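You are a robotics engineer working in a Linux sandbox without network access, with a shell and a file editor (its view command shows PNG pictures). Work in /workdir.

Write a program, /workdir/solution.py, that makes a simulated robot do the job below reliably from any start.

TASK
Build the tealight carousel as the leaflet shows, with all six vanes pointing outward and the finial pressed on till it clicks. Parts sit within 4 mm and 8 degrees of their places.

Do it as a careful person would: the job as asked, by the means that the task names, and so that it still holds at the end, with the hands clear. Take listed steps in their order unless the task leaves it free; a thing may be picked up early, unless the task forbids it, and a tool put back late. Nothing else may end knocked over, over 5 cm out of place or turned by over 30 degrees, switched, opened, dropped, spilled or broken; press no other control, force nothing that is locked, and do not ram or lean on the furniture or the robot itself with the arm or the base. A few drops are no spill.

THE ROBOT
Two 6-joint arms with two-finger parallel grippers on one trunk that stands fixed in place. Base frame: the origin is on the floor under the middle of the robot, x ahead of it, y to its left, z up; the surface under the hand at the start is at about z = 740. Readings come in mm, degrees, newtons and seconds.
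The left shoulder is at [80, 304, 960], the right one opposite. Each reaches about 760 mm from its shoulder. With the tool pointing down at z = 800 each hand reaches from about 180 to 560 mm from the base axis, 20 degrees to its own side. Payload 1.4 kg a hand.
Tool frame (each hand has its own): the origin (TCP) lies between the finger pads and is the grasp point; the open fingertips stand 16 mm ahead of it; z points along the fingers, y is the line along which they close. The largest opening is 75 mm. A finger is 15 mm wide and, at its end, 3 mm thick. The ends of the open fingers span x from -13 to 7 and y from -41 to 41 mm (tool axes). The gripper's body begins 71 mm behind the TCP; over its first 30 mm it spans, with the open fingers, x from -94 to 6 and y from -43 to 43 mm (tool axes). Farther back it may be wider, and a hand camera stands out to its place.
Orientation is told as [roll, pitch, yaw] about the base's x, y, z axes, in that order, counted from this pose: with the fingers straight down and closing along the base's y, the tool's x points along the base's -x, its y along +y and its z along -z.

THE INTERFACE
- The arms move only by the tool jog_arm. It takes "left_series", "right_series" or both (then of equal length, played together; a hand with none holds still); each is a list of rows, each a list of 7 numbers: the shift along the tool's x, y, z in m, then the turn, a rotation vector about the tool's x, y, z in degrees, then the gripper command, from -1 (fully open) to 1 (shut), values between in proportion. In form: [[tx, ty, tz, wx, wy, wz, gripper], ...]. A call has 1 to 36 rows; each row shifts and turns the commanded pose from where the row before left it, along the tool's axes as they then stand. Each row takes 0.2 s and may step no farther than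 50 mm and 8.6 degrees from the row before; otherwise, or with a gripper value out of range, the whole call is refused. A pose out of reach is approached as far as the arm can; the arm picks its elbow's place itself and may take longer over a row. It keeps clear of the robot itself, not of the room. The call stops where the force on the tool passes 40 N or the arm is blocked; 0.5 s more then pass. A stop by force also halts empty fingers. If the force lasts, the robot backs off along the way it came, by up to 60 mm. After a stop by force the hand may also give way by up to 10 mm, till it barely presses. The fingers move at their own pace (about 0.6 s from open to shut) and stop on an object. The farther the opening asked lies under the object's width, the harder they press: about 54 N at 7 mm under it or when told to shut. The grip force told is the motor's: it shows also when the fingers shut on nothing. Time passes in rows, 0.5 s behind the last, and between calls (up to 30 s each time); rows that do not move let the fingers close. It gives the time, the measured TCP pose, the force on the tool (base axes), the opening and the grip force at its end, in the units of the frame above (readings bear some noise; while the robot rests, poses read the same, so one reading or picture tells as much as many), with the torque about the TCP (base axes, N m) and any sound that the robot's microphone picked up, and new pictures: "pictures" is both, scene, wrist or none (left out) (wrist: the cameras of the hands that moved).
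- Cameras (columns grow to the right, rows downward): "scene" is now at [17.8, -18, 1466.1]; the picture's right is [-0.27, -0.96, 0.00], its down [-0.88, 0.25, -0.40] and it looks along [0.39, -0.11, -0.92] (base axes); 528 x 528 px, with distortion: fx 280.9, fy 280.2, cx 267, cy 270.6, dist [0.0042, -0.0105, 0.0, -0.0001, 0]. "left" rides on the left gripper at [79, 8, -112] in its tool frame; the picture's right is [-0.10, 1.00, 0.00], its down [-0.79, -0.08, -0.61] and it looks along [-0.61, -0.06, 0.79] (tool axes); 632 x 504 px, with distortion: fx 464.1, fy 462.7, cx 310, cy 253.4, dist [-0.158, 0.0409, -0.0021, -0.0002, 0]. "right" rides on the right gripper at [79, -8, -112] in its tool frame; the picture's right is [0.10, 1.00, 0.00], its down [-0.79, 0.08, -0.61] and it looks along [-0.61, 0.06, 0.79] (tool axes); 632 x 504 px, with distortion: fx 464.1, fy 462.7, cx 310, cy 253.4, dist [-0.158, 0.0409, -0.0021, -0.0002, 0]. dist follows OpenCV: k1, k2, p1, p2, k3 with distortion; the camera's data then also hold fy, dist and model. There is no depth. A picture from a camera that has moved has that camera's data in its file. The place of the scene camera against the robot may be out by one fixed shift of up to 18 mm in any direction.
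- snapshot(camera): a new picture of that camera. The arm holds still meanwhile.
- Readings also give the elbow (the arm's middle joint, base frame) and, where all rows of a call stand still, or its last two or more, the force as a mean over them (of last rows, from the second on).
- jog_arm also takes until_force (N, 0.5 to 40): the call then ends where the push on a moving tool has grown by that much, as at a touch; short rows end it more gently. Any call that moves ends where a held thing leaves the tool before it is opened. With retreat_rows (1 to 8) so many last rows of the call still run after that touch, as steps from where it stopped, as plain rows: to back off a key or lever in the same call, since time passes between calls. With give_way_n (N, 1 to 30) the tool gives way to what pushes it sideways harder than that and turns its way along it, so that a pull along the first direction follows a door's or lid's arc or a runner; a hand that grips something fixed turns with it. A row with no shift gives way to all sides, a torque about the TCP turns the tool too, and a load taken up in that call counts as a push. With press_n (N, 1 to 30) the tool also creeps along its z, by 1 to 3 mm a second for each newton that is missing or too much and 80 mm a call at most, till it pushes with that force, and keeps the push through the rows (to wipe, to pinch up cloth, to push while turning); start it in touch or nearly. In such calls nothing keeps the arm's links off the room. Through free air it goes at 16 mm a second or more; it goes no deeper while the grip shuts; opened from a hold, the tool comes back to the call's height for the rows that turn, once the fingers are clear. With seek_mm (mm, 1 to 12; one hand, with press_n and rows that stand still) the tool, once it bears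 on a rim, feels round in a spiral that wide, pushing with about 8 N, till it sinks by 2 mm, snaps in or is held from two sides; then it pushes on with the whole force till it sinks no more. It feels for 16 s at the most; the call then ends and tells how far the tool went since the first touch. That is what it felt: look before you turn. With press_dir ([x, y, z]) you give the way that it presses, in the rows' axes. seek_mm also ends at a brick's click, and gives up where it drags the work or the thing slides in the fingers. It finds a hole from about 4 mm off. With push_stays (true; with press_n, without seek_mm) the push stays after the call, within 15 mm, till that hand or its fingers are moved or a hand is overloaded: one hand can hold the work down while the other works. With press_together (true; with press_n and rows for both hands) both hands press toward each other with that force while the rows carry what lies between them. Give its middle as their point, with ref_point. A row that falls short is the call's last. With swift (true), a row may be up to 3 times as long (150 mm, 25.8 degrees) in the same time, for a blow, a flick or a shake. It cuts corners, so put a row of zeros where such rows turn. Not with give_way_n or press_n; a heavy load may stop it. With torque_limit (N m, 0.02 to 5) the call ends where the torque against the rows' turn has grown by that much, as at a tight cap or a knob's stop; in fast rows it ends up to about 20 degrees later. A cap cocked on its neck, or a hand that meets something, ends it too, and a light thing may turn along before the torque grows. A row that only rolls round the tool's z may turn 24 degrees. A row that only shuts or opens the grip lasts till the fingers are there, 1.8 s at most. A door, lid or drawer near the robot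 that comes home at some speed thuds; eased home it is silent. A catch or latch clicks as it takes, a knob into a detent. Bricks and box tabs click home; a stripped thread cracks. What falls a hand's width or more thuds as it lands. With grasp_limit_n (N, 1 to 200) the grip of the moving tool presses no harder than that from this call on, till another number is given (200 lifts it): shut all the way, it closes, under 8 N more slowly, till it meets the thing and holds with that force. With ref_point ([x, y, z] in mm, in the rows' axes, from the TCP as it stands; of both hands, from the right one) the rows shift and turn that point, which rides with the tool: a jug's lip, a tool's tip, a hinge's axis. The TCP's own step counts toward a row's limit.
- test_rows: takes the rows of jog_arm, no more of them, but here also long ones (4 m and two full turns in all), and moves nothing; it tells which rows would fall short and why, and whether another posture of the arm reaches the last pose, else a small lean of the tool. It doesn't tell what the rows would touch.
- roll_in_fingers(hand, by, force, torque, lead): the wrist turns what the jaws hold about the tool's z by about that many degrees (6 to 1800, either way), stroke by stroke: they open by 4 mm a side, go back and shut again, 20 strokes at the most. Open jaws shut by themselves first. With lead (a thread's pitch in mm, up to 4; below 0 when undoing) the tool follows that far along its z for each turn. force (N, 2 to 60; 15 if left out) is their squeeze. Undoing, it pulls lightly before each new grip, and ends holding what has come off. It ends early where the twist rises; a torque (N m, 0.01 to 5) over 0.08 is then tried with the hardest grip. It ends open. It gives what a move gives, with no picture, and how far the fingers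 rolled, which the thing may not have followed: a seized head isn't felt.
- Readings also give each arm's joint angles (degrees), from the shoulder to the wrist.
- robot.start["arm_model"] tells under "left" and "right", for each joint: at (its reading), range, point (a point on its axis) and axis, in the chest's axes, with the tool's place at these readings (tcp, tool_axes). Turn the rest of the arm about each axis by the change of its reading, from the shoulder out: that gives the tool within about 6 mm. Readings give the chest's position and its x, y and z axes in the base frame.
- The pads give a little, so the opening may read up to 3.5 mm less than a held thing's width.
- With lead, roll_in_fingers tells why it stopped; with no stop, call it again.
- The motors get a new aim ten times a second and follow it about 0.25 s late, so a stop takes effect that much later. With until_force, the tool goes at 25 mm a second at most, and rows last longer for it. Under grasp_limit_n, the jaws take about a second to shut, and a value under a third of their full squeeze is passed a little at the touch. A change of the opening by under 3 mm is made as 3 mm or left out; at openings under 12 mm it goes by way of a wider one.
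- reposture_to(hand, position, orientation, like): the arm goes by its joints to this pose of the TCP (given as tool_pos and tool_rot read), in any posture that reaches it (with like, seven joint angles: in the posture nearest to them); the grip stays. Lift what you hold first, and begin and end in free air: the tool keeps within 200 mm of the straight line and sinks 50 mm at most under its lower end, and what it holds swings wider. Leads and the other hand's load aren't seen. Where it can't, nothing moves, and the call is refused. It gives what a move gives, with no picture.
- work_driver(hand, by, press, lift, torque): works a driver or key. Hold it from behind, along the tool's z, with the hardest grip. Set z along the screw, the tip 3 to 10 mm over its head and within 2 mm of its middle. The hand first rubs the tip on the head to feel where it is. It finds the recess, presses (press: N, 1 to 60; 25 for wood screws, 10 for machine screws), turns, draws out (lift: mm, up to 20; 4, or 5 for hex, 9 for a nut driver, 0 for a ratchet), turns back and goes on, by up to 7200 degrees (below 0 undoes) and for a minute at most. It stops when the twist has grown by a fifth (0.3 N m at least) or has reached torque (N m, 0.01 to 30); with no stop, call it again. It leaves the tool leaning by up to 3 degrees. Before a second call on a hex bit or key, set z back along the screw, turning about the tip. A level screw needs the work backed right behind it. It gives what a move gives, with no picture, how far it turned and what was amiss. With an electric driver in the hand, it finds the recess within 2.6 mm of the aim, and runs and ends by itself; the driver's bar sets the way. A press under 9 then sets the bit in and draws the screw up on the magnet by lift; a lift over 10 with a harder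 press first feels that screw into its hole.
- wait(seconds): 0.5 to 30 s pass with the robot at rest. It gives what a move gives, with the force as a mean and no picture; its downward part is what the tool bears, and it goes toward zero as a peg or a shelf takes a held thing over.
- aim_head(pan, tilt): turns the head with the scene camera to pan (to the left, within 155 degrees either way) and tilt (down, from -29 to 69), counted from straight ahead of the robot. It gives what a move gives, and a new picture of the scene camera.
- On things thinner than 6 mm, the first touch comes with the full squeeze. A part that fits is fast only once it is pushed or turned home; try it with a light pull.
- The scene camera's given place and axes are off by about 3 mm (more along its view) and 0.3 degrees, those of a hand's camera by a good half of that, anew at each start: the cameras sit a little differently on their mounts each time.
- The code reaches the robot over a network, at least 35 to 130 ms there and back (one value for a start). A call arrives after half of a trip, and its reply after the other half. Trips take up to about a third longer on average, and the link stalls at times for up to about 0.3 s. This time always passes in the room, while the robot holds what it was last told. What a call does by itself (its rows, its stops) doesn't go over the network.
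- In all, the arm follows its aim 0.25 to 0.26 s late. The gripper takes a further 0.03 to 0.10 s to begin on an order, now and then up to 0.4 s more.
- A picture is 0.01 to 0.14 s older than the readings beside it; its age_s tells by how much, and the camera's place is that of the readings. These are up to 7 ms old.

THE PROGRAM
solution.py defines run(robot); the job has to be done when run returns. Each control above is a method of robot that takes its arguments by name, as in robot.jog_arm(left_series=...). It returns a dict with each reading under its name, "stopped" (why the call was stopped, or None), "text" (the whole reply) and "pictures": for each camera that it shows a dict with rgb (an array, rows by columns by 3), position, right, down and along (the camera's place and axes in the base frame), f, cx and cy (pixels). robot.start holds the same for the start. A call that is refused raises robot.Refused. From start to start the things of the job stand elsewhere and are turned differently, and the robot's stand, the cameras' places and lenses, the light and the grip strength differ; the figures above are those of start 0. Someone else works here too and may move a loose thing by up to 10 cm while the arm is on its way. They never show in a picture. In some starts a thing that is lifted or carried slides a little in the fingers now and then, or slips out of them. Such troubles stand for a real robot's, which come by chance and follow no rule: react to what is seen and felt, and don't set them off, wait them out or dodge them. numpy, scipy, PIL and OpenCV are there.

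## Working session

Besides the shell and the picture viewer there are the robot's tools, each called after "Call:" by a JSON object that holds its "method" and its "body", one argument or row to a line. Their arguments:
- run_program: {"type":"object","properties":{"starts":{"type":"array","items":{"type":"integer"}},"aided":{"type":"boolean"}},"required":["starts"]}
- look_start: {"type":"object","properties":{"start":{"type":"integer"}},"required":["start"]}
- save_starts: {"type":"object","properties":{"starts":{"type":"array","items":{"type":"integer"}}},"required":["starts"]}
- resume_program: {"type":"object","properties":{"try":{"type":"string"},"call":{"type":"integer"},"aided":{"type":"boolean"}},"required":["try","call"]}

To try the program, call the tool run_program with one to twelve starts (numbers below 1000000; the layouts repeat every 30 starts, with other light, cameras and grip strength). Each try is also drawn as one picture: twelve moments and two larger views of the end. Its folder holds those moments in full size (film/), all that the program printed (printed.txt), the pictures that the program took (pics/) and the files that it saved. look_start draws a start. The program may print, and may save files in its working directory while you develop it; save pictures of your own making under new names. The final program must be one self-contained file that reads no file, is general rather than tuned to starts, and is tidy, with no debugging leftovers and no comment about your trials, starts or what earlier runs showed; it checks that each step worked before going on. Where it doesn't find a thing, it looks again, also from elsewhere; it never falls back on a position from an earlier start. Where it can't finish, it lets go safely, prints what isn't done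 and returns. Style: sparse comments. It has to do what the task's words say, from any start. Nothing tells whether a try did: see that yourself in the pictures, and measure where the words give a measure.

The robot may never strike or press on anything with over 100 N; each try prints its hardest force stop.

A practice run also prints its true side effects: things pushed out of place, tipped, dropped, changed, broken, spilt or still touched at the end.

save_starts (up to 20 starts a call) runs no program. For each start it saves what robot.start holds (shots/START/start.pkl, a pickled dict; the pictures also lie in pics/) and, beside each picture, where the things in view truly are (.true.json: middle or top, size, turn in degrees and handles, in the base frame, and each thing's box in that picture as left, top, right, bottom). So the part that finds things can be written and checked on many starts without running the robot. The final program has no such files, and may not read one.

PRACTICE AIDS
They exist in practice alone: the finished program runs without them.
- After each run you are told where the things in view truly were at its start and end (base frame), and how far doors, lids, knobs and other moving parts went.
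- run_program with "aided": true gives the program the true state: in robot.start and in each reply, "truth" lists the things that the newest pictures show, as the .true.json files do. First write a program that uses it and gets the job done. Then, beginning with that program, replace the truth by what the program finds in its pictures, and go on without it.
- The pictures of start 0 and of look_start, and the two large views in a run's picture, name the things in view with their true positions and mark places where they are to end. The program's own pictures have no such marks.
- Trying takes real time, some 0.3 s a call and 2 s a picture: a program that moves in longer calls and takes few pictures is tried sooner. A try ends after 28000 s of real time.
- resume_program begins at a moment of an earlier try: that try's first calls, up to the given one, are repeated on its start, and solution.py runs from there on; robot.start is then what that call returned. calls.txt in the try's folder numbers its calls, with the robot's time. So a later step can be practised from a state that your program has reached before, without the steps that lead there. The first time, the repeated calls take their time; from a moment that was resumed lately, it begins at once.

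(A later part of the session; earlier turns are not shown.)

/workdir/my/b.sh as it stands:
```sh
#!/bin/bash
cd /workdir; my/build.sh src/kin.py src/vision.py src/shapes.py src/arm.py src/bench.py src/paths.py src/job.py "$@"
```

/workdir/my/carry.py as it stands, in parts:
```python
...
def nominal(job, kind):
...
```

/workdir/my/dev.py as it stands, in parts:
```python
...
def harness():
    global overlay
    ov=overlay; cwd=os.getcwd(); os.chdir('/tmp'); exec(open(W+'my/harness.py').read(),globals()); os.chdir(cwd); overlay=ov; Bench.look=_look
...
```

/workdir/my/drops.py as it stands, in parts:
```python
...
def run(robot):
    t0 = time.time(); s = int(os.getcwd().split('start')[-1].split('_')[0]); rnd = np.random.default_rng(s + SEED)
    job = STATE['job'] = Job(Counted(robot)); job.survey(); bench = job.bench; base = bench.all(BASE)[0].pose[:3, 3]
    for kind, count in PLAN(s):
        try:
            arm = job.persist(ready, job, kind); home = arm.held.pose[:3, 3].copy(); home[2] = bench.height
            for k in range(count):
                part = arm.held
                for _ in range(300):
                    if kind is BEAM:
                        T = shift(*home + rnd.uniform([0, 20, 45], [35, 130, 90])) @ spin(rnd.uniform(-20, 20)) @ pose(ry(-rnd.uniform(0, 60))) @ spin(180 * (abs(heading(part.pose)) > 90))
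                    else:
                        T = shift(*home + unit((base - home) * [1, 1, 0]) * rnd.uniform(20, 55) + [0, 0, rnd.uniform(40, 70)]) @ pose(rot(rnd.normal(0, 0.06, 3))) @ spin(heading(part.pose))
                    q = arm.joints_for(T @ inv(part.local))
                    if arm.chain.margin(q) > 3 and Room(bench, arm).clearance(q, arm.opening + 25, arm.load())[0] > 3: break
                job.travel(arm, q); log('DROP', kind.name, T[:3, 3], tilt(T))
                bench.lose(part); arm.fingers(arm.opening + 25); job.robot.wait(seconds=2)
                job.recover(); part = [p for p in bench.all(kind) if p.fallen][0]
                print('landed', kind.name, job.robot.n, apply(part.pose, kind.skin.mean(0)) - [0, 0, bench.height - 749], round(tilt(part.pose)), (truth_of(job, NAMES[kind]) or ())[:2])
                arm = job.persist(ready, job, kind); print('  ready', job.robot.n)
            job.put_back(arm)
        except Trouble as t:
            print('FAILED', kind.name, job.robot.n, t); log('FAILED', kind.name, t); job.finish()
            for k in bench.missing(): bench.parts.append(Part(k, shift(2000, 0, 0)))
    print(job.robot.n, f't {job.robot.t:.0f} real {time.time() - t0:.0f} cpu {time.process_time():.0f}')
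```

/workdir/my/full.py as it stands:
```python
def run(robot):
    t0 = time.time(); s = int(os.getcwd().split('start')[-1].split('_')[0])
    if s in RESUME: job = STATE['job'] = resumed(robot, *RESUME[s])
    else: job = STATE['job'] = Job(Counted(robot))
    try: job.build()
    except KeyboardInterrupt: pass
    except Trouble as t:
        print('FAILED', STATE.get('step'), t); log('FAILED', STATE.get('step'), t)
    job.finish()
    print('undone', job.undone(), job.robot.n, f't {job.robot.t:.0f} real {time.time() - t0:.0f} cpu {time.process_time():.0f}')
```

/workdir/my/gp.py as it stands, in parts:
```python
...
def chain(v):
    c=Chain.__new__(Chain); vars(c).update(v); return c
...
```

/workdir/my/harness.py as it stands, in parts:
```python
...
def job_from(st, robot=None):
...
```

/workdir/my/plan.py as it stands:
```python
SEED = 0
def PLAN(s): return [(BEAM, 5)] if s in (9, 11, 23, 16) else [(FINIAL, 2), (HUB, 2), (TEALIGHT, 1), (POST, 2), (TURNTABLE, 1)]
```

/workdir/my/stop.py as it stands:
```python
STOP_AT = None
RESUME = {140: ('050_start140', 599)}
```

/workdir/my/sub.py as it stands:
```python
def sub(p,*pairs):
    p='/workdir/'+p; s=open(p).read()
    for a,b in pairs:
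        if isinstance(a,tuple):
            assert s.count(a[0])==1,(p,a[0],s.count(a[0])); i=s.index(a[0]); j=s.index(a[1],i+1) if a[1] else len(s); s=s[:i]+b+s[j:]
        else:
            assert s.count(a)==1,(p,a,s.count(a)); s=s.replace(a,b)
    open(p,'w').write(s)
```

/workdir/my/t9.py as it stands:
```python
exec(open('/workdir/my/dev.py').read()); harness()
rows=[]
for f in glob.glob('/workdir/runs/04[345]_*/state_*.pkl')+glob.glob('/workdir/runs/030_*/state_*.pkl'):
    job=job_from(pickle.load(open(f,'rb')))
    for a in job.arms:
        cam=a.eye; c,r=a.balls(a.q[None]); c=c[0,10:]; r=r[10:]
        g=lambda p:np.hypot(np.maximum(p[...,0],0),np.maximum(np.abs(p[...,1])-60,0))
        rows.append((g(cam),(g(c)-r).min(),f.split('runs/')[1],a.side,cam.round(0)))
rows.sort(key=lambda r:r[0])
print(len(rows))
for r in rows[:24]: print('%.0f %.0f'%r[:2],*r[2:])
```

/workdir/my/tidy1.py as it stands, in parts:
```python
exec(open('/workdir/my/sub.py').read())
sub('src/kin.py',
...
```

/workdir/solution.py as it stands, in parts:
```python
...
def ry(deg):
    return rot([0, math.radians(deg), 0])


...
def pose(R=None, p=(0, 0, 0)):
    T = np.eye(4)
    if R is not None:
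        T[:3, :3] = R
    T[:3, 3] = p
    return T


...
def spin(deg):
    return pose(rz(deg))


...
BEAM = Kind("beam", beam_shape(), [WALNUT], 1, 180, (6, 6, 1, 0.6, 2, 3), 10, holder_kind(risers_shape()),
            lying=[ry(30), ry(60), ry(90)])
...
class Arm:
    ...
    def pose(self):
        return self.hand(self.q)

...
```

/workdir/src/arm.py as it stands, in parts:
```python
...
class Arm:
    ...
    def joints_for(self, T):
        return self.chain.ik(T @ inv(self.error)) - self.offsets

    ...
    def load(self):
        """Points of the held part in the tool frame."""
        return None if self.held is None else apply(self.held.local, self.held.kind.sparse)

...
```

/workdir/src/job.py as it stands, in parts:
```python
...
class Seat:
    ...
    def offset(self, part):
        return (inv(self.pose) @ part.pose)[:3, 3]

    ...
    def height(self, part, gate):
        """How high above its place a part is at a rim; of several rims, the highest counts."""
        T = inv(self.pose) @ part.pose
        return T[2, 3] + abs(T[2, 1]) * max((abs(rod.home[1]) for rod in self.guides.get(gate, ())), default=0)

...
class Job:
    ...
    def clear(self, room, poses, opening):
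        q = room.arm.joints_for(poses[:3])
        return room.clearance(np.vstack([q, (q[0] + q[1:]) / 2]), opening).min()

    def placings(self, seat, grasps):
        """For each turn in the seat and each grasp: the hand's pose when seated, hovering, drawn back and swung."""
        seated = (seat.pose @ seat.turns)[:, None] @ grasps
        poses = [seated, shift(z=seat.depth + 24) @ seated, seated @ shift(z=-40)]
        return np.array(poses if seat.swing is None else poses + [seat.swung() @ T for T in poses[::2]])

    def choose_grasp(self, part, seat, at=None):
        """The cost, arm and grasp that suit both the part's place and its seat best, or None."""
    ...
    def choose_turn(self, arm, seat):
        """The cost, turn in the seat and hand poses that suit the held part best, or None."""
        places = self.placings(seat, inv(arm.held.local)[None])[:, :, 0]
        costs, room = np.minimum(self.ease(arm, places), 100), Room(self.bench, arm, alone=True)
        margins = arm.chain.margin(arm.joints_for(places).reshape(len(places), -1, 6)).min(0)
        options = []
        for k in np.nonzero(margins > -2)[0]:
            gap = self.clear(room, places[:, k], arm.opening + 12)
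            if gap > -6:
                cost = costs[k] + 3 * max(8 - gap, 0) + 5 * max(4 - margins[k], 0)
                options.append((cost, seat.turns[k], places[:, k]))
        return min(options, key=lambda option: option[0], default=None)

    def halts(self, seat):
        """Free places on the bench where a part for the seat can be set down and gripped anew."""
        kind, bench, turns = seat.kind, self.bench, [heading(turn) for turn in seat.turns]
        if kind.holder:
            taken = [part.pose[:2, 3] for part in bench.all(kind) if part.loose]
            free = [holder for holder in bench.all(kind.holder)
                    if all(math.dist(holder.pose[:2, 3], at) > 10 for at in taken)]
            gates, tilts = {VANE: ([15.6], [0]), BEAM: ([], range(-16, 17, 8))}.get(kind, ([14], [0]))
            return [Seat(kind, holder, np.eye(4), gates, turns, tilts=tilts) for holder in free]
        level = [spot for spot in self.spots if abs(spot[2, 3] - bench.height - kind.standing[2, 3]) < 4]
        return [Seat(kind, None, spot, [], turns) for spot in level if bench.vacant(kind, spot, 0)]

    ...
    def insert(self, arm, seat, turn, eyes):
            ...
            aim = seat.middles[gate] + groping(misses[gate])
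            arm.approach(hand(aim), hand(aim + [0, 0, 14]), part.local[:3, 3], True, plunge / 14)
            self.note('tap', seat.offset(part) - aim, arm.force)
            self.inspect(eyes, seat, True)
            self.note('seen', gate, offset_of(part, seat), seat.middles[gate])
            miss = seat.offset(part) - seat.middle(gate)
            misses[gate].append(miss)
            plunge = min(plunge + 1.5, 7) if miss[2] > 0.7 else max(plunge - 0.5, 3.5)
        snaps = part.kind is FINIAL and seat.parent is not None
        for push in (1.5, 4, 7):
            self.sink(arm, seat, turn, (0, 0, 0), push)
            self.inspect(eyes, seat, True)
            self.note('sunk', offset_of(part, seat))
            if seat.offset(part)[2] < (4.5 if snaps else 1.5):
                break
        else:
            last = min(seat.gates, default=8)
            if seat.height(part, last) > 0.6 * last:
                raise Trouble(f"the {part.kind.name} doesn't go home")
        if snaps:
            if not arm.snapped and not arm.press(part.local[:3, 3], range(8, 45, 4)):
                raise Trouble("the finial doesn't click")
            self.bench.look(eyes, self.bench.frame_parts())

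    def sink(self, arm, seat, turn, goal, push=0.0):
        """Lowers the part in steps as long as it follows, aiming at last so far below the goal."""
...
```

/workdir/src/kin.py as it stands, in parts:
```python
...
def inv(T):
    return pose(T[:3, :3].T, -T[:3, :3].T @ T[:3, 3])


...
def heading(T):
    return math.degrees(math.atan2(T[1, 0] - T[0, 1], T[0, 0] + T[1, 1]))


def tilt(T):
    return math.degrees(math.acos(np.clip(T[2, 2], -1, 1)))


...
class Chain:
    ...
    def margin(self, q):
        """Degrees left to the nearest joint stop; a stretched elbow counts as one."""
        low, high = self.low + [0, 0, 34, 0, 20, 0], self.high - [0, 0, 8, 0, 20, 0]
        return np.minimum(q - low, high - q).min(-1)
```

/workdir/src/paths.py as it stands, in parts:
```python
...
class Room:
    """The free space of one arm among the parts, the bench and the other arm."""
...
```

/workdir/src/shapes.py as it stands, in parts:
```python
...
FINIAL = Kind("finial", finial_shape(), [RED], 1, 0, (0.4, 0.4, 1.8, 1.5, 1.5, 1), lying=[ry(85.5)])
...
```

```bash
cd /workdir && grep -l "def nominal" my/*.py; grep -h -A14 "def nominal" my/t9.py my/plan.py 2>/dev/null | head -24; grep -n "^SEED\|^PLAN\|^def PLAN" -A3 runs/042_start9/solution.py; grep -n "def nominal" -A16 runs/042_start9/solution.py
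```

```text
my/carry.py
2326:SEED = 0
2327:def PLAN(s): return [(BEAM, 5)] if s in (9, 11, 23, 16) else [(FINIAL, 2), (HUB, 2), (TEALIGHT, 1), (POST, 2), (TURNTABLE, 1)]
2328-
2329-
2330-DROPS = {}
2331:def nominal(job, kind):
2332-    bench = job.bench; base = bench.all(BASE)[0]
2333-    if kind is BEAM: return Seat(BEAM, base, shift(z=HOLE_FLOOR + BEAM_HEIGHT), [84], (0, 180))
2334-    if kind is HUB: return Seat(HUB, base, shift(z=HOLE_FLOOR + SHOULDER), [45], np.arange(0, 360, 60))
2335-    if kind is TURNTABLE: return Seat(kind, base, shift(z=HOLE_FLOOR), [14], heading(bench.axes) - heading(base.pose) + np.arange(0, 360, 120))
2336-    if kind is POST: return Seat(kind, base, shift(0, 80, HOLE_FLOOR), [14])
2337-    if kind is TEALIGHT: return Seat(kind, base, shift(66, 56, SLAB), [6.2])
2338-    if kind is FINIAL: return Seat(kind, base, shift(z=HOLE_FLOOR + SHOULDER + 36), [10])
2339-    if kind is VANE: return Seat(kind, base, shift(z=HOLE_FLOOR + SHOULDER) @ spin(25 - heading(base.pose)) @ shift(36, 0, 16), [15.6], (0,))
2340-def trips(job, kind, count, drop):
2341-    seat = nominal(job, kind); arm = job.fetch(seat); here = arm.q.copy()
2342-    _, turn, poses = job.choose_turn(arm, seat); job.make_way(arm, poses)
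2343-    there = arm.joints_for(shift(z=4) @ poses[1])
2344-    if drop:
2345-        share = drop.pop()
2346-        arm.line(shift(z=15) @ arm.pose); job.travel(arm, arm.joints_for(shift(*(share * (arm.hand(there) - arm.pose)[:3, 3])) @ arm.pose))
2347-        log('DROP', kind.name); arm.fingers(arm.opening + 25); arm.fingers(0)
```

```bash
cd /workdir && sed -n 2331,2339p runs/042_start9/solution.py > my/nominal.py && python3 - <<'E'
d=open('/workdir/my/drops.py').read()
d=d.replace("rnd.uniform([0, 20, 45], [35, 130, 90])) @ spin(rnd.uniform(-20, 20)) @ pose(ry(-rnd.uniform(0, 60)))","rnd.uniform([-10, 95, 55], [30, 165, 100])) @ spin(rnd.uniform(-15, 20)) @ pose(ry(-rnd.uniform(0, 30)))")
d=d.replace("def run(robot):","def drop_run(robot):")
f=open('/workdir/my/full.py').read().replace("def run(robot):","def full_run(robot):")
open('/workdir/my/drops2.py','w').write(open('/workdir/my/nominal.py').read()+d+f+'''
SEED = 1
def PLAN(s): return [(BEAM, 3)]
def run(robot):
    s = int(os.getcwd().split('start')[-1].split('_')[0])
    (full_run if s > 300 else drop_run)(robot)
''')
open('/workdir/my/stop.py','w').write("STOP_AT = 'hub'\nRESUME = {}\n")
E
my/b.sh my/harness.py my/stop.py my/drops2.py; python3 -c "import ast;ast.parse(open('solution.py').read())"
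```

```text
(no output)
```

Call:
{"method": "run_program", "body": {
  "starts": [324,9,13,22,24],
  "aided": true
}}

```text
start 324: the program ran to its end; ended at 800 s after 324 calls; force stops 0; side effects: none; picture: runs/055_start324/film.png
truly, at the start (base frame, mm): carousel base middle [517.0, -179.0, 763.0], turned -90.0 degrees; tree turntable middle [537.0, 151.0, 871.0], turned -90.0 degrees; tealight middle [377.0, -14.0, 757.0], turned -90.0 degrees; tealight middle [377.0, 58.0, 757.0], turned -90.0 degrees; tealight middle [449.0, -14.0, 757.0], turned -90.0 degrees; tealight middle [449.0, 58.0, 757.0], turned -90.0 degrees; turned post middle [382.0, 131.0, 836.0], turned -90.0 degrees; turned post middle [382.0, 191.0, 836.0], turned -90.0 degrees; top beam middle [641.0, -439.0, 765.0], turned -90.0 degrees; spoked hub middle [567.0, 16.0, 767.0], turned -80.0 degrees; fan vane middle [403.0, -359.0, 769.0], turned 0.0 degrees; fan vane middle [403.0, -439.0, 769.0], turned 0.0 degrees; fan vane middle [403.0, -519.0, 769.0], turned 0.0 degrees; fan vane middle [528.0, -359.0, 769.0], turned 0.0 degrees; fan vane middle [528.0, -439.0, 769.0], turned 0.0 degrees; fan vane middle [528.0, -519.0, 769.0], turned 0.0 degrees
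truly, at the end (base frame, mm): carousel base middle [517.0, -179.0, 763.0], turned -90.0 degrees; tree turntable middle [517.0, -179.0, 876.0], turned -90.0 degrees; tealight middle [584.0, -235.0, 779.0], turned -123.0 degrees; tealight middle [452.0, -122.0, 779.0], turned -85.0 degrees; tealight middle [584.0, -123.0, 779.0], turned -108.0 degrees; tealight middle [452.0, -234.0, 779.0], turned -116.0 degrees; turned post middle [517.0, -259.0, 841.0], turned -140.0 degrees; turned post middle [517.0, -99.0, 841.0], turned -125.0 degrees; top beam middle [518.0, -179.0, 917.0], turned -90.0 degrees; spoked hub middle [567.0, 16.0, 767.0], turned -80.0 degrees; fan vane middle [403.0, -359.0, 769.0], turned 0.0 degrees; fan vane middle [403.0, -439.0, 769.0], turned 0.0 degrees; fan vane middle [403.0, -519.0, 769.0], turned 0.0 degrees; fan vane middle [528.0, -359.0, 769.0], turned 0.0 degrees; fan vane middle [528.0, -439.0, 769.0], turned 0.0 degrees; fan vane middle [528.0, -519.0, 769.0], turned 0.0 degrees
undone ['hub: 0 of 1 in place', 'vane: 0 of 6 in place', 'finial: 0 of 1 in place'] 324 t 800 real 831 cpu 127

start 9: the program ran to its end; ended at 251 s after 77 calls; force stops 0; side effects: none; picture: runs/055_start9/film.png
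truly, at the start (base frame, mm): carousel base middle [517.0, -187.0, 763.0], turned -89.0 degrees; tree turntable middle [533.0, 144.0, 871.0], turned -89.0 degrees; tealight middle [375.0, -23.0, 757.0], turned -89.0 degrees; tealight middle [374.0, 49.0, 757.0], turned -89.0 degrees; tealight middle [447.0, -22.0, 757.0], turned -89.0 degrees; tealight middle [446.0, 50.0, 757.0], turned -89.0 degrees; turned post middle [379.0, 122.0, 836.0], turned -89.0 degrees; turned post middle [378.0, 182.0, 836.0], turned -89.0 degrees; top beam middle [644.0, -445.0, 765.0], turned -89.0 degrees; spoked hub middle [565.0, 9.0, 767.0], turned -79.0 degrees; fan vane middle [405.0, -368.0, 769.0], turned 1.0 degrees; fan vane middle [406.0, -448.0, 769.0], turned 1.0 degrees; fan vane middle [407.0, -528.0, 769.0], turned 1.0 degrees; fan vane middle [530.0, -366.0, 769.0], turned 1.0 degrees; fan vane middle [531.0, -446.0, 769.0], turned 1.0 degrees; fan vane middle [532.0, -526.0, 769.0], turned 1.0 degrees
truly, at the end (base frame, mm): carousel base middle [517.0, -187.0, 763.0], turned -89.0 degrees; tree turntable middle [533.0, 144.0, 871.0], turned -89.0 degrees; tealight middle [375.0, -23.0, 757.0], turned -89.0 degrees; tealight middle [374.0, 49.0, 757.0], turned -89.0 degrees; tealight middle [447.0, -22.0, 757.0], turned -89.0 degrees; tealight middle [446.0, 50.0, 757.0], turned -89.0 degrees; turned post middle [379.0, 122.0, 836.0], turned -89.0 degrees; turned post middle [378.0, 182.0, 836.0], turned -89.0 degrees; top beam middle [726.0, -356.0, 752.0], turned -131.0 degrees; spoked hub middle [565.0, 9.0, 767.0], turned -79.0 degrees; fan vane middle [405.0, -368.0, 769.0], turned 1.0 degrees; fan vane middle [406.0, -448.0, 769.0], turned 1.0 degrees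; fan vane middle [407.0, -528.0, 769.0], turned 1.0 degrees; fan vane middle [530.0, -366.0, 769.0], turned 1.0 degrees; fan vane middle [531.0, -446.0, 769.0], turned 1.0 degrees; fan vane middle [532.0, -526.0, 769.0], turned 1.0 degrees
landed beam 28 [ 696.88 -341.68  760.53] 10 ([703.0, -339.0, 752.0], -102.0)
RAKE 28 57 9.760619072571812
TROUBLE 37 the beam can't be reached
RAKE 41 54 8.291474680425036
TROUBLE 49 the beam can't be reached
RAKE 53 36 5.562072827072779
TROUBLE 62 the beam can't be reached
TROUBLE 74 the hand doesn't get to the beam
RAKE 76 0 4.125207939159782
TROUBLE 76 the beam is out of reach
RAKE 76 0 4.125207939159782
TROUBLE 76 the beam is out of reach
RAKE 76 0 4.125207939159782
TROUBLE 76 the beam is out of reach
RAKE 76 0 4.125207939159782
TROUBLE 76 the beam is out of reach
RAKE 76 0 4.125207939159782
TROUBLE 76 the beam is out of reach
RAKE 76 0 4.125207939159782
TROUBLE 76 the beam is out of reach
RAKE 76 0 4.125207939159782
TROUBLE 76 the beam is out of reach
RAKE 76 0 4.125207939159782
TROUBLE 76 the beam is out of reach
FAILED beam 76 the beam is out of reach
77 t 251 real 253 cpu 44

start 13: the program ran to its end; ended at 315 s after 118 calls; force stops 0; side effects: none; picture: runs/055_start13/film.png
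truly, at the start (base frame, mm): carousel base middle [513.0, -204.0, 763.0], turned -90.0 degrees; tree turntable middle [535.0, 126.0, 871.0], turned -90.0 degrees; tealight middle [374.0, -38.0, 757.0], turned -90.0 degrees; tealight middle [374.0, 34.0, 757.0], turned -90.0 degrees; tealight middle [446.0, -39.0, 757.0], turned -90.0 degrees; tealight middle [446.0, 33.0, 757.0], turned -90.0 degrees; turned post middle [380.0, 107.0, 836.0], turned -90.0 degrees; turned post middle [380.0, 167.0, 836.0], turned -90.0 degrees; top beam middle [637.0, -464.0, 765.0], turned -90.0 degrees; spoked hub middle [564.0, -9.0, 767.0], turned -80.0 degrees; fan vane middle [399.0, -383.0, 769.0], turned 0.0 degrees; fan vane middle [399.0, -463.0, 769.0], turned 0.0 degrees; fan vane middle [399.0, -543.0, 769.0], turned 0.0 degrees; fan vane middle [524.0, -384.0, 769.0], turned 0.0 degrees; fan vane middle [524.0, -464.0, 769.0], turned 0.0 degrees; fan vane middle [524.0, -544.0, 769.0], turned 0.0 degrees
truly, at the end (base frame, mm): carousel base middle [513.0, -204.0, 763.0], turned -90.0 degrees; tree turntable middle [535.0, 126.0, 871.0], turned -90.0 degrees; tealight middle [374.0, -38.0, 757.0], turned -90.0 degrees; tealight middle [374.0, 34.0, 757.0], turned -90.0 degrees; tealight middle [446.0, -39.0, 757.0], turned -90.0 degrees; tealight middle [446.0, 33.0, 757.0], turned -90.0 degrees; turned post middle [380.0, 107.0, 836.0], turned -90.0 degrees; turned post middle [380.0, 167.0, 836.0], turned -90.0 degrees; top beam middle [645.0, -468.0, 765.0], turned -90.0 degrees; spoked hub middle [564.0, -9.0, 767.0], turned -80.0 degrees; fan vane middle [399.0, -383.0, 769.0], turned 0.0 degrees; fan vane middle [399.0, -463.0, 769.0], turned 0.0 degrees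; fan vane middle [399.0, -543.0, 769.0], turned 0.0 degrees; fan vane middle [524.0, -384.0, 769.0], turned 0.0 degrees; fan vane middle [524.0, -464.0, 769.0], turned 0.0 degrees; fan vane middle [524.0, -544.0, 769.0], turned 0.0 degrees
landed beam 31 [ 654.17 -344.49  762.81] 92 ([655.0, -342.0, 762.0], -76.0)
RAKE 31 162 91.69900448900445
TROUBLE 44 the beam can't be reached
  ready 57
landed beam 63 [ 643.29 -316.02  758.97] 3 ([642.0, -314.0, 760.0], -94.0)
  ready 77
landed beam 83 [ 649.35 -366.13  761.26] 3 ([649.0, -364.0, 762.0], -78.0)
  ready 99
118 t 315 real 344 cpu 61

start 22: the program ran to its end; ended at 569 s after 192 calls; force stops 0; side effects: none; picture: runs/055_start22/film.png
truly, at the start (base frame, mm): carousel base middle [516.0, -165.0, 763.0], turned -90.0 degrees; tree turntable middle [533.0, 165.0, 871.0], turned -90.0 degrees; tealight middle [375.0, -1.0, 757.0], turned -90.0 degrees; tealight middle [374.0, 71.0, 757.0], turned -90.0 degrees; tealight middle [447.0, -1.0, 757.0], turned -90.0 degrees; tealight middle [446.0, 71.0, 757.0], turned -90.0 degrees; turned post middle [378.0, 144.0, 836.0], turned -90.0 degrees; turned post middle [378.0, 204.0, 836.0], turned -90.0 degrees; top beam middle [643.0, -424.0, 765.0], turned -90.0 degrees; spoked hub middle [564.0, 30.0, 767.0], turned -80.0 degrees; fan vane middle [404.0, -346.0, 769.0], turned 0.0 degrees; fan vane middle [405.0, -426.0, 769.0], turned 0.0 degrees; fan vane middle [405.0, -506.0, 769.0], turned 0.0 degrees; fan vane middle [529.0, -345.0, 769.0], turned 0.0 degrees; fan vane middle [530.0, -425.0, 769.0], turned 0.0 degrees; fan vane middle [530.0, -505.0, 769.0], turned 0.0 degrees
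truly, at the end (base frame, mm): carousel base middle [516.0, -165.0, 763.0], turned -90.0 degrees; tree turntable middle [533.0, 165.0, 871.0], turned -90.0 degrees; tealight middle [375.0, -1.0, 757.0], turned -90.0 degrees; tealight middle [374.0, 71.0, 757.0], turned -90.0 degrees; tealight middle [447.0, -1.0, 757.0], turned -90.0 degrees; tealight middle [446.0, 71.0, 757.0], turned -90.0 degrees; turned post middle [378.0, 144.0, 836.0], turned -90.0 degrees; turned post middle [378.0, 204.0, 836.0], turned -90.0 degrees; top beam middle [646.0, -424.0, 765.0], turned 90.0 degrees; spoked hub middle [564.0, 30.0, 767.0], turned -80.0 degrees; fan vane middle [404.0, -346.0, 769.0], turned 0.0 degrees; fan vane middle [404.0, -426.0, 769.0], turned 0.0 degrees; fan vane middle [405.0, -506.0, 769.0], turned 0.0 degrees; fan vane middle [529.0, -345.0, 769.0], turned 0.0 degrees; fan vane middle [529.0, -425.0, 769.0], turned 0.0 degrees; fan vane middle [530.0, -505.0, 769.0], turned 0.0 degrees
landed beam 32 [ 651.96 -277.13  759.08] 3 ([649.0, -278.0, 760.0], -102.0)
  ready 50
landed beam 56 [ 642.45 -304.02  759.4 ] 3 ([638.0, -305.0, 761.0], -89.0)
  ready 71
landed beam 77 [ 669.45 -281.83  756.47] 2 ([668.0, -283.0, 755.0], -79.0)
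RAKE 77 106 1.9844022309151443
TROUBLE 85 the beam can't be reached
RAKE 89 117 0.9824136015510796
TROUBLE 99 the beam can't be reached
RAKE 103 117 1.961768261816658
TROUBLE 111 the beam can't be reached
RAKE 115 146 1.8671639604303607
TROUBLE 123 the beam can't be reached
  ready 171
192 t 569 real 561 cpu 106

start 24: the program ran to its end; ended at 267 s after 86 calls; force stops 0; side effects: none; picture: runs/055_start24/film.png
truly, at the start (base frame, mm): carousel base middle [517.0, -179.0, 763.0], turned -90.0 degrees; tree turntable middle [537.0, 151.0, 871.0], turned -90.0 degrees; tealight middle [377.0, 58.0, 757.0], turned -90.0 degrees; tealight middle [449.0, -14.0, 757.0], turned -90.0 degrees; tealight middle [449.0, 58.0, 757.0], turned -90.0 degrees; turned post middle [382.0, 131.0, 836.0], turned -90.0 degrees; turned post middle [382.0, 191.0, 836.0], turned -90.0 degrees; top beam middle [641.0, -439.0, 765.0], turned -90.0 degrees; spoked hub middle [567.0, 16.0, 767.0], turned -80.0 degrees; fan vane middle [403.0, -359.0, 769.0], turned 0.0 degrees; fan vane middle [403.0, -439.0, 769.0], turned 0.0 degrees; fan vane middle [403.0, -519.0, 769.0], turned 0.0 degrees; fan vane middle [528.0, -359.0, 769.0], turned 0.0 degrees; fan vane middle [528.0, -439.0, 769.0], turned 0.0 degrees; fan vane middle [528.0, -519.0, 769.0], turned 0.0 degrees; finial middle [637.0, 91.0, 764.0], turned -90.0 degrees
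truly, at the end (base frame, mm): carousel base middle [517.0, -179.0, 763.0], turned -90.0 degrees; tree turntable middle [537.0, 151.0, 871.0], turned -90.0 degrees; tealight middle [377.0, -14.0, 757.0], turned -90.0 degrees; tealight middle [377.0, 58.0, 757.0], turned -90.0 degrees; tealight middle [449.0, -14.0, 757.0], turned -90.0 degrees; tealight middle [449.0, 58.0, 757.0], turned -90.0 degrees; turned post middle [382.0, 131.0, 836.0], turned -90.0 degrees; turned post middle [382.0, 191.0, 836.0], turned -90.0 degrees; top beam middle [617.0, -297.0, 755.0], turned -118.0 degrees; spoked hub middle [567.0, 16.0, 767.0], turned -80.0 degrees; fan vane middle [403.0, -359.0, 769.0], turned 0.0 degrees; fan vane middle [403.0, -439.0, 769.0], turned 0.0 degrees; fan vane middle [403.0, -519.0, 769.0], turned 0.0 degrees; fan vane middle [528.0, -356.0, 770.0], turned 4.0 degrees; fan vane middle [528.0, -439.0, 769.0], turned 0.0 degrees; fan vane middle [528.0, -519.0, 769.0], turned 0.0 degrees
landed beam 29 [ 635.56 -340.98  760.76] 4 ([632.0, -339.0, 762.0], -91.0)
  ready 40
landed beam 46 [ 635.07 -280.1   755.27] 1 ([632.0, -278.0, 755.0], -100.0)
TROUBLE 51 the right arm can't reach so far
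RAKE 52 135 0.2553626015427881
TROUBLE 60 the beam can't be reached
TROUBLE 76 the beam's seat is out of reach
TROUBLE 80 seat out of reach
TROUBLE 80 seat out of reach
TROUBLE 80 seat out of reach
TROUBLE 80 seat out of reach
TROUBLE 80 seat out of reach
TROUBLE 80 seat out of reach
TROUBLE 80 seat out of reach
TROUBLE 80 seat out of reach
TROUBLE 80 seat out of reach
FAILED beam 80 seat out of reach
86 t 267 real 276 cpu 64
```

```bash
cd /workdir && sed -n '/DROP/,$p' runs/055_start24/out.txt | cut -c1-170 | tail -48 | head -44; sed -n '/DROP/,$p' runs/055_start22/out.txt | grep -v "reach \[\|  look\|sink\|reject" | cut -c1-150 | tail -34; sed -n '/DROP/,$p' runs/055_start9/out.txt | cut -c1-170 | head -50
```

```text
DROP beam [ 637.1  -345.55  811.51] 0.06
  look 29 r 957/1094 d=1.9mm,0.7° 0.5s
      found beam [ 633. -345.] -177 [  0.98 286.     0.9    0.84   0.87]
 GRASP beam right 22.27 -92.06 [29 t=78]
  look 32 r 635/770 d=3.1mm,1.0° 0.5s
  look 34 r 633/706 d=1.6mm,0.2° 0.3s
      reach [ 0.4   1.64 -1.69]
      reach [-0.57  0.32 -0.93]
  look 37 r 495/573 d=1.2mm,0.1° vane12:0.50/32 0.3s
    opening 27.4 [ 1.81 -1.66  0.51] 
  look 40 r 414/443 d=0.7mm,0.2° held 0.90/136 [-0.3  0.1 -0.8  0.2 -0.3  0.9] 0.3s
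DROP beam [ 638.4  -276.21  837.18] 6.77
  look 46 r 1276/1348 d=2.8mm,1.3° 0.5s
      found beam [ 627. -284.] 170 [  0.99 246.     0.98   0.83   0.86]
 GRASP beam right 10.0 -100.29 [46 t=124]
  look 49 r 679/744 d=4.0mm,1.0° vane11:0.29/31 0.5s
  look 51 r 528/593 d=0.7mm,0.4° 0.3s
 TROUBLE the right arm can't reach so far [51 t=147]
 RAKE 135 0.26 
  look 55 r 462/505 d=1.2mm,0.9° 0.4s
      reach [-1.74  1.26 -9.21]
      reach [-0.58  0.45 -0.68]
 TROUBLE the beam can't be reached [60 t=181]
  look 65 r 1193/1358 d=3.5mm,1.0° holder15:0.47/171 0.5s
      found beam [ 625. -278.] 152 [  0.97 241.     0.93   0.82   0.88]
 GRASP beam right 10.0 -117.51 [65 t=194]
  look 68 r 625/695 d=1.9mm,1.1° vane8:0.48/42 0.5s
  look 70 r 483/547 d=1.6mm,0.3° vane7:0.44/27 holder15:0.59/41 0.3s
      reach [-1.66 -0.69 -0.94]
      reach [-0.06  0.11 -0.18]
  look 73 r 398/466 d=0.5mm,0.2° 0.3s
    opening 25.9 [0.18 0.22 0.55] 
  look 76 r 255/311 d=0.7mm,0.1° held 0.90/156 [ 0.1  1.3 -1.1  3.4  0.1  0.2] 0.6s
 TROUBLE the beam's seat is out of reach [76 t=229]
 TROUBLE seat out of reach [80 t=242]
 TROUBLE seat out of reach [80 t=242]
 TROUBLE seat out of reach [80 t=242]
 TROUBLE seat out of reach [80 t=242]
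 TROUBLE seat out of reach [80 t=242]
 TROUBLE seat out of reach [80 t=242]
 TROUBLE seat out of reach [80 t=242]
 TROUBLE seat out of reach [80 t=242]
 TROUBLE seat out of reach [80 t=242]
FAILED beam seat out of reach
 GRASP beam right 15.0 -100.88 [32 t=90]
    opening 27.0 [ 2.51 -1.48  0.45] 
DROP beam [ 646.42 -303.    804.96] 9.04
      found beam [ 638. -290.] 177 [  0.98 233.     0.85   0.84   0.76]
 GRASP beam right 17.96 94.0 [56 t=166]
    opening 27.0 [ 1.29  0.63 -0.49] 
DROP beam [ 645.38 -289.62  832.85] 22.28
      found beam [ 660. -290.] -166 [  0.98 248.     0.78   0.81   0.87]
 RAKE 106 1.98 
 TROUBLE the beam can't be reached [85 t=268]
      found beam [ 648. -284.] 17 [  0.97 289.     0.96   0.86   0.9 ]
 RAKE 117 0.98 
 TROUBLE the beam can't be reached [99 t=324]
      found beam [ 642. -256.] -163 [  0.95 233.     0.78   0.84   0.8 ]
 RAKE 117 1.96 
 TROUBLE the beam can't be reached [111 t=371]
      found beam [ 630. -260.] 176 [  1.   171.     1.     0.85   0.68]
 RAKE 146 1.87 
 TROUBLE the beam can't be reached [123 t=421]
      found beam [ 630. -247.] 153 [  0.98 218.     0.87   0.87   0.79]
 GRASP beam right 10.0 -116.84 [127 t=430]
    opening 25.1 [ 0.17  0.25 -0.84] 
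    hover off [13.72 -0.06 23.4 ] tilt [16.03  0.89] yaw 178.3 2 
    sunk off [-2.74  1.17 17.65] tilt [16.24  0.06] yaw -179.9 
    sunk off [0.14 0.93 3.57] tilt [15.81 -0.25] yaw 179.8 
    sunk off [-0.42  1.03  3.56] tilt [15.81 -0.31] yaw 179.8 
 END off [-0.56  0.78  0.13] tilt [-0.01  0.02] yaw 179.9 (np.float64(0.9299516908212561), np.int64(414)) beam [ 644. -425.] 91.0 hub [564.  30.] -80.
 GRASP beam right 26.81 92.51 [160 t=519]
    opening 27.0 [-0.13 -0.12  1.37] 
    hover off [ 3.46 -0.81 14.72] tilt [-1.52  0.15] yaw -179.4 2 
    sunk off [-4.64 -0.13 10.65] tilt [ 1.09 -0.11] yaw -179.6 
    sunk off [-3.11 -0.2   6.62] tilt [ 0.77 -0.02] yaw -179.9 
    sunk off [-2.34 -0.42  0.19] tilt [ 0.54 -0.09] yaw 179.9 
 END off [-2.02 -0.29  0.04] tilt [-0.35 -0.03] yaw 179.7 (np.float64(0.9192399049881235), np.int64(421)) beam [ 646. -424.] 90.0 hub [564.  30.] -80.
DROP beam [ 669.27 -335.39  838.83] 15.38
  look 28 r 515/537 d=1.5mm,0.3° 0.3s
      found beam [ 692. -338.] 171 [  0.95 297.     0.72   0.85   1.  ]
 RAKE 57 9.76 
  look 31 r 358/377 d=8.7mm,1.1° 0.3s
      reach [-1.16  0.2  -2.92]
      reach [-1.68  0.81 -0.93]
      reach [-0.26  0.3  -1.12]
 TROUBLE the beam can't be reached [37 t=111]
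  look 41 r 752/843 d=9.9mm,0.9° 0.5s
      found beam [ 687. -344.] 165 [  0.98 241.     0.97   0.78   0.82]
 RAKE 54 8.29 
  look 44 r 401/435 d=5.1mm,2.8° vane15:0.48/27 0.4s
      reach [-1.76  1.44 -7.71]
      reach [-0.65  0.34  1.4 ]
 TROUBLE the beam can't be reached [49 t=154]
  look 53 r 654/775 d=6.4mm,2.3° holder16:0.57/198 0.4s
      found beam [ 703. -356.] 149 [  0.99 258.     0.98   0.77   0.98]
 RAKE 36 5.56 
  look 56 r 326/378 d=11.0mm,1.3° 0.3s
      reach [ 1.29  0.37 -1.93]
      reach [-2.12 -0.5  -2.59]
      reach [-0.95  0.5  -0.12]
 TROUBLE the beam can't be reached [62 t=203]
  look 66 r 736/805 d=9.3mm,1.3° 0.5s
      found beam [ 717. -354.] 152 [  0.97 220.     0.96   0.73   0.77]
 GRASP beam right 38.29 55.09 [66 t=211]
  look 69 r 608/684 d=8.0mm,1.3° 0.5s
  look 71 r 480/543 d=3.4mm,0.3° 0.3s
      reach [ 0.53 -0.06 -9.82]
      reach [ 1.22 -0.05 -9.17]
  look 74 r 455/524 d=1.3mm,0.5° 0.3s
 TROUBLE the hand doesn't get to the beam [74 t=235]
 RAKE 0 4.13 
 TROUBLE the beam is out of reach [76 t=243]
 RAKE 0 4.13 
 TROUBLE the beam is out of reach [76 t=243]
 RAKE 0 4.13 
 TROUBLE the beam is out of reach [76 t=243]
 RAKE 0 4.13 
 TROUBLE the beam is out of reach [76 t=243]
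 RAKE 0 4.13 
 TROUBLE the beam is out of reach [76 t=243]
 RAKE 0 4.13 
 TROUBLE the beam is out of reach [76 t=243]
 RAKE 0 4.13 
 TROUBLE the beam is out of reach [76 t=243]
 RAKE 0 4.13 
 TROUBLE the beam is out of reach [76 t=243]
FAILED beam the beam is out of reach
```

```bash
cd /workdir && cat > my/t10.py <<'E'
exec(open('/workdir/my/dev.py').read()); harness(); exec(open('/workdir/my/nominal.py').read())
job=job_from(pickle.load(open(W+'runs/055_start24/state_76.pkl','rb'))); b=job.bench; arm=job.arms[1]; beam=arm.held
print(inv(beam.local).round(2), beam.pose[:3,3], b.height)
seat=nominal(job,BEAM); room=Room(b,arm,alone=True)
for s in [seat]+job.halts(seat):
    places=job.placings(s,inv(beam.local)[None])[:,:,0]
    m=arm.chain.margin(arm.joints_for(places).reshape(len(places),-1,6))
    for k in range(len(s.turns)):
        print(round(heading(s.turns[k])),round(tilt(s.turns[k])),m[:,k].round(1),round(job.clear(room,places[:,k],arm.opening+12),1), arm.joints_for(places[0,k]).round())
    print(job.choose_turn(arm,s) is not None, job.choose_grasp(beam,seat,s.pose) is not None)
print(arm.chain.low,arm.chain.high,np.degrees(np.angle(arm.chain.links[2]/arm.chain.links[1])),np.abs(arm.chain.links))
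E
python3 my/t10.py
```

```text
[[ 0.   -0.99 -0.11  1.42]
 [-1.   -0.    0.   25.76]
 [-0.    0.11 -0.99 21.66]
 [ 0.    0.    0.    1.  ]] [ 630.38 -281.32  762.74] 746.766613393105
0 0 [ 15.2 -22.7   6.2] 153.3 [ 7. 39. 63. 73. 90. 93.]
180 0 [-22.7 -27.8 -22.7] 153.9 [ 22.  67.  13. 106.  87. -72.]
False True
0 16 [-22.7 -22.7 -22.7] -2.0 [-19.  85.  13.  92.  93.  69.]
180 16 [-22.7 -22.7 -22.7] -1.2 [ -6.  87.  13. 103.  92. -98.]
0 8 [-22.7 -22.7 -22.7] -1.4 [-19.  85.  13.  85.  91.  68.]
180 8 [-22.7 -22.7 -22.7] 1.3 [ -6.  85.  13.  96.  91. -99.]
0 0 [-22.7 -22.7 -22.7] -1.9 [-20.  84.  13.  78.  88.  68.]
180 0 [-22.7 -22.7 -22.7] 5.8 [ -7.  85.  13.  89.  90. -99.]
0 8 [-22.7 -22.7 -22.7] 8.1 [-21.  85.  13.  70.  85.  67.]
180 8 [-22.7 -22.7 -22.7] 6.1 [ -7.  84.  13.  82.  89. -99.]
0 16 [ -9.3 -15.6   3.2] 8.1 [-22.  79.  27.  55.  82.  67.]
180 16 [-22.7 -22.7 -22.7] 11.3 [  -7.   84.   13.   74.   88. -100.]
False True
[-100.  -88.    2.  -88.    2. -118.] [100. 118. 175.  88. 178. 118.] 13.755468902242704 [ 45.52 264.02 252.27  73.99]
```

```bash
cd /workdir && python3 - <<'E'
exec(open('/workdir/my/sub.py').read())
sub('src/job.py',
("BEAM: ([], range(-16, 17, 8))}", "BEAM: ([], range(-32, 33, 8))}"),
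("""                cost = costs[k] + 3 * max(8 - gap, 0) + 5 * max(4 - margins[k], 0)
""", """                cost = costs[k] + 3 * max(8 - gap, 0) + 5 * max(4 - margins[k], 0) + tilt(seat.turns[k])
"""),
("""        snaps = part.kind is FINIAL and seat.parent is not None
        for push in (1.5, 4, 7):
            self.sink(arm, seat, turn, (0, 0, 0), push)
""", """        snaps = part.kind is FINIAL and seat.parent is not None
        edge = 13 * abs(turn[2, 0])  # a beam that is set down aslant rests on its edge
        for push in (1.5, 4, 7):
            self.sink(arm, seat, turn, (0, 0, edge), push)
"""),
("if seat.offset(part)[2] < (4.5 if snaps else 1.5):", "if seat.offset(part)[2] - edge < (4.5 if snaps else 1.5):"),
("if seat.height(part, last) > 0.6 * last:", "if seat.height(part, last) - edge > 0.6 * last:"))
d=open('/workdir/my/drops2.py').read()
d=d.replace("[-10, 95, 55], [30, 165, 100]","[-10, 115, 55], [15, 170, 100]").replace("SEED = 1","SEED = 2").replace("(BEAM, 3)","(BEAM, 4)")
open('/workdir/my/drops2.py','w').write(d)
E
python3 my/t10.py | tail -22; python3 - <<'E'
exec(open('/workdir/my/dev.py').read()); harness(); exec(open('/workdir/my/nominal.py').read())
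job=job_from(pickle.load(open(W+'runs/055_start24/state_76.pkl','rb'))); arm=job.arms[1]
c=job.choose_turn(arm,job.halts(nominal(job,BEAM))[0]); print(c[0],tilt(c[1]),heading(c[1]))
E
cd /workdir; my/b.sh my/harness.py my/stop.py my/drops2.py
```

```text
180 0 [-22.7 -27.8 -22.7] 153.9 [ 22.  67.  13. 106.  87. -72.]
False True
0 32 [-22.7 -22.7 -22.7] -2.8 [-17.  88.  13. 105.  97.  72.]
180 32 [-28.1 -30.  -30.5] -4.6 [ -6.  90.  13. 116.  93. -97.]
0 24 [-22.7 -22.7 -22.7] -2.7 [-18.  86.  13.  99.  95.  70.]
180 24 [-22.7 -23.7 -24.5] -2.9 [ -6.  88.  13. 110.  92. -98.]
0 16 [-22.7 -22.7 -22.7] -2.0 [-19.  85.  13.  92.  93.  69.]
180 16 [-22.7 -22.7 -22.7] -1.2 [ -6.  87.  13. 103.  92. -98.]
0 8 [-22.7 -22.7 -22.7] -1.4 [-19.  85.  13.  85.  91.  68.]
180 8 [-22.7 -22.7 -22.7] 1.3 [ -6.  85.  13.  96.  91. -99.]
0 0 [-22.7 -22.7 -22.7] -1.9 [-20.  84.  13.  78.  88.  68.]
180 0 [-22.7 -22.7 -22.7] 5.8 [ -7.  85.  13.  89.  90. -99.]
0 8 [-22.7 -22.7 -22.7] 8.1 [-21.  85.  13.  70.  85.  67.]
180 8 [-22.7 -22.7 -22.7] 6.1 [ -7.  84.  13.  82.  89. -99.]
0 16 [ -9.3 -15.6   3.2] 8.1 [-22.  79.  27.  55.  82.  67.]
180 16 [-22.7 -22.7 -22.7] 11.3 [  -7.   84.   13.   74.   88. -100.]
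0 24 [19.9 18.8 28.4] 5.3 [-23.  66.  56.  31.  79.  67.]
180 24 [14.2 12.1 18.2] 8.7 [  -8.   67.   50.   46.   87. -100.]
0 32 [35.2 34.8 44.2] 2.5 [-24.  61.  71.  13.  76.  68.]
180 32 [18.4 18.4 18.2] 6.0 [  -8.   59.   70.   27.   86. -100.]
True True
[-100.  -88.    2.  -88.    2. -118.] [100. 118. 175.  88. 178. 118.] 13.755468902242704 [ 45.52 264.02 252.27  73.99]
45.120578703403055 24.000000000000004 0.0
```

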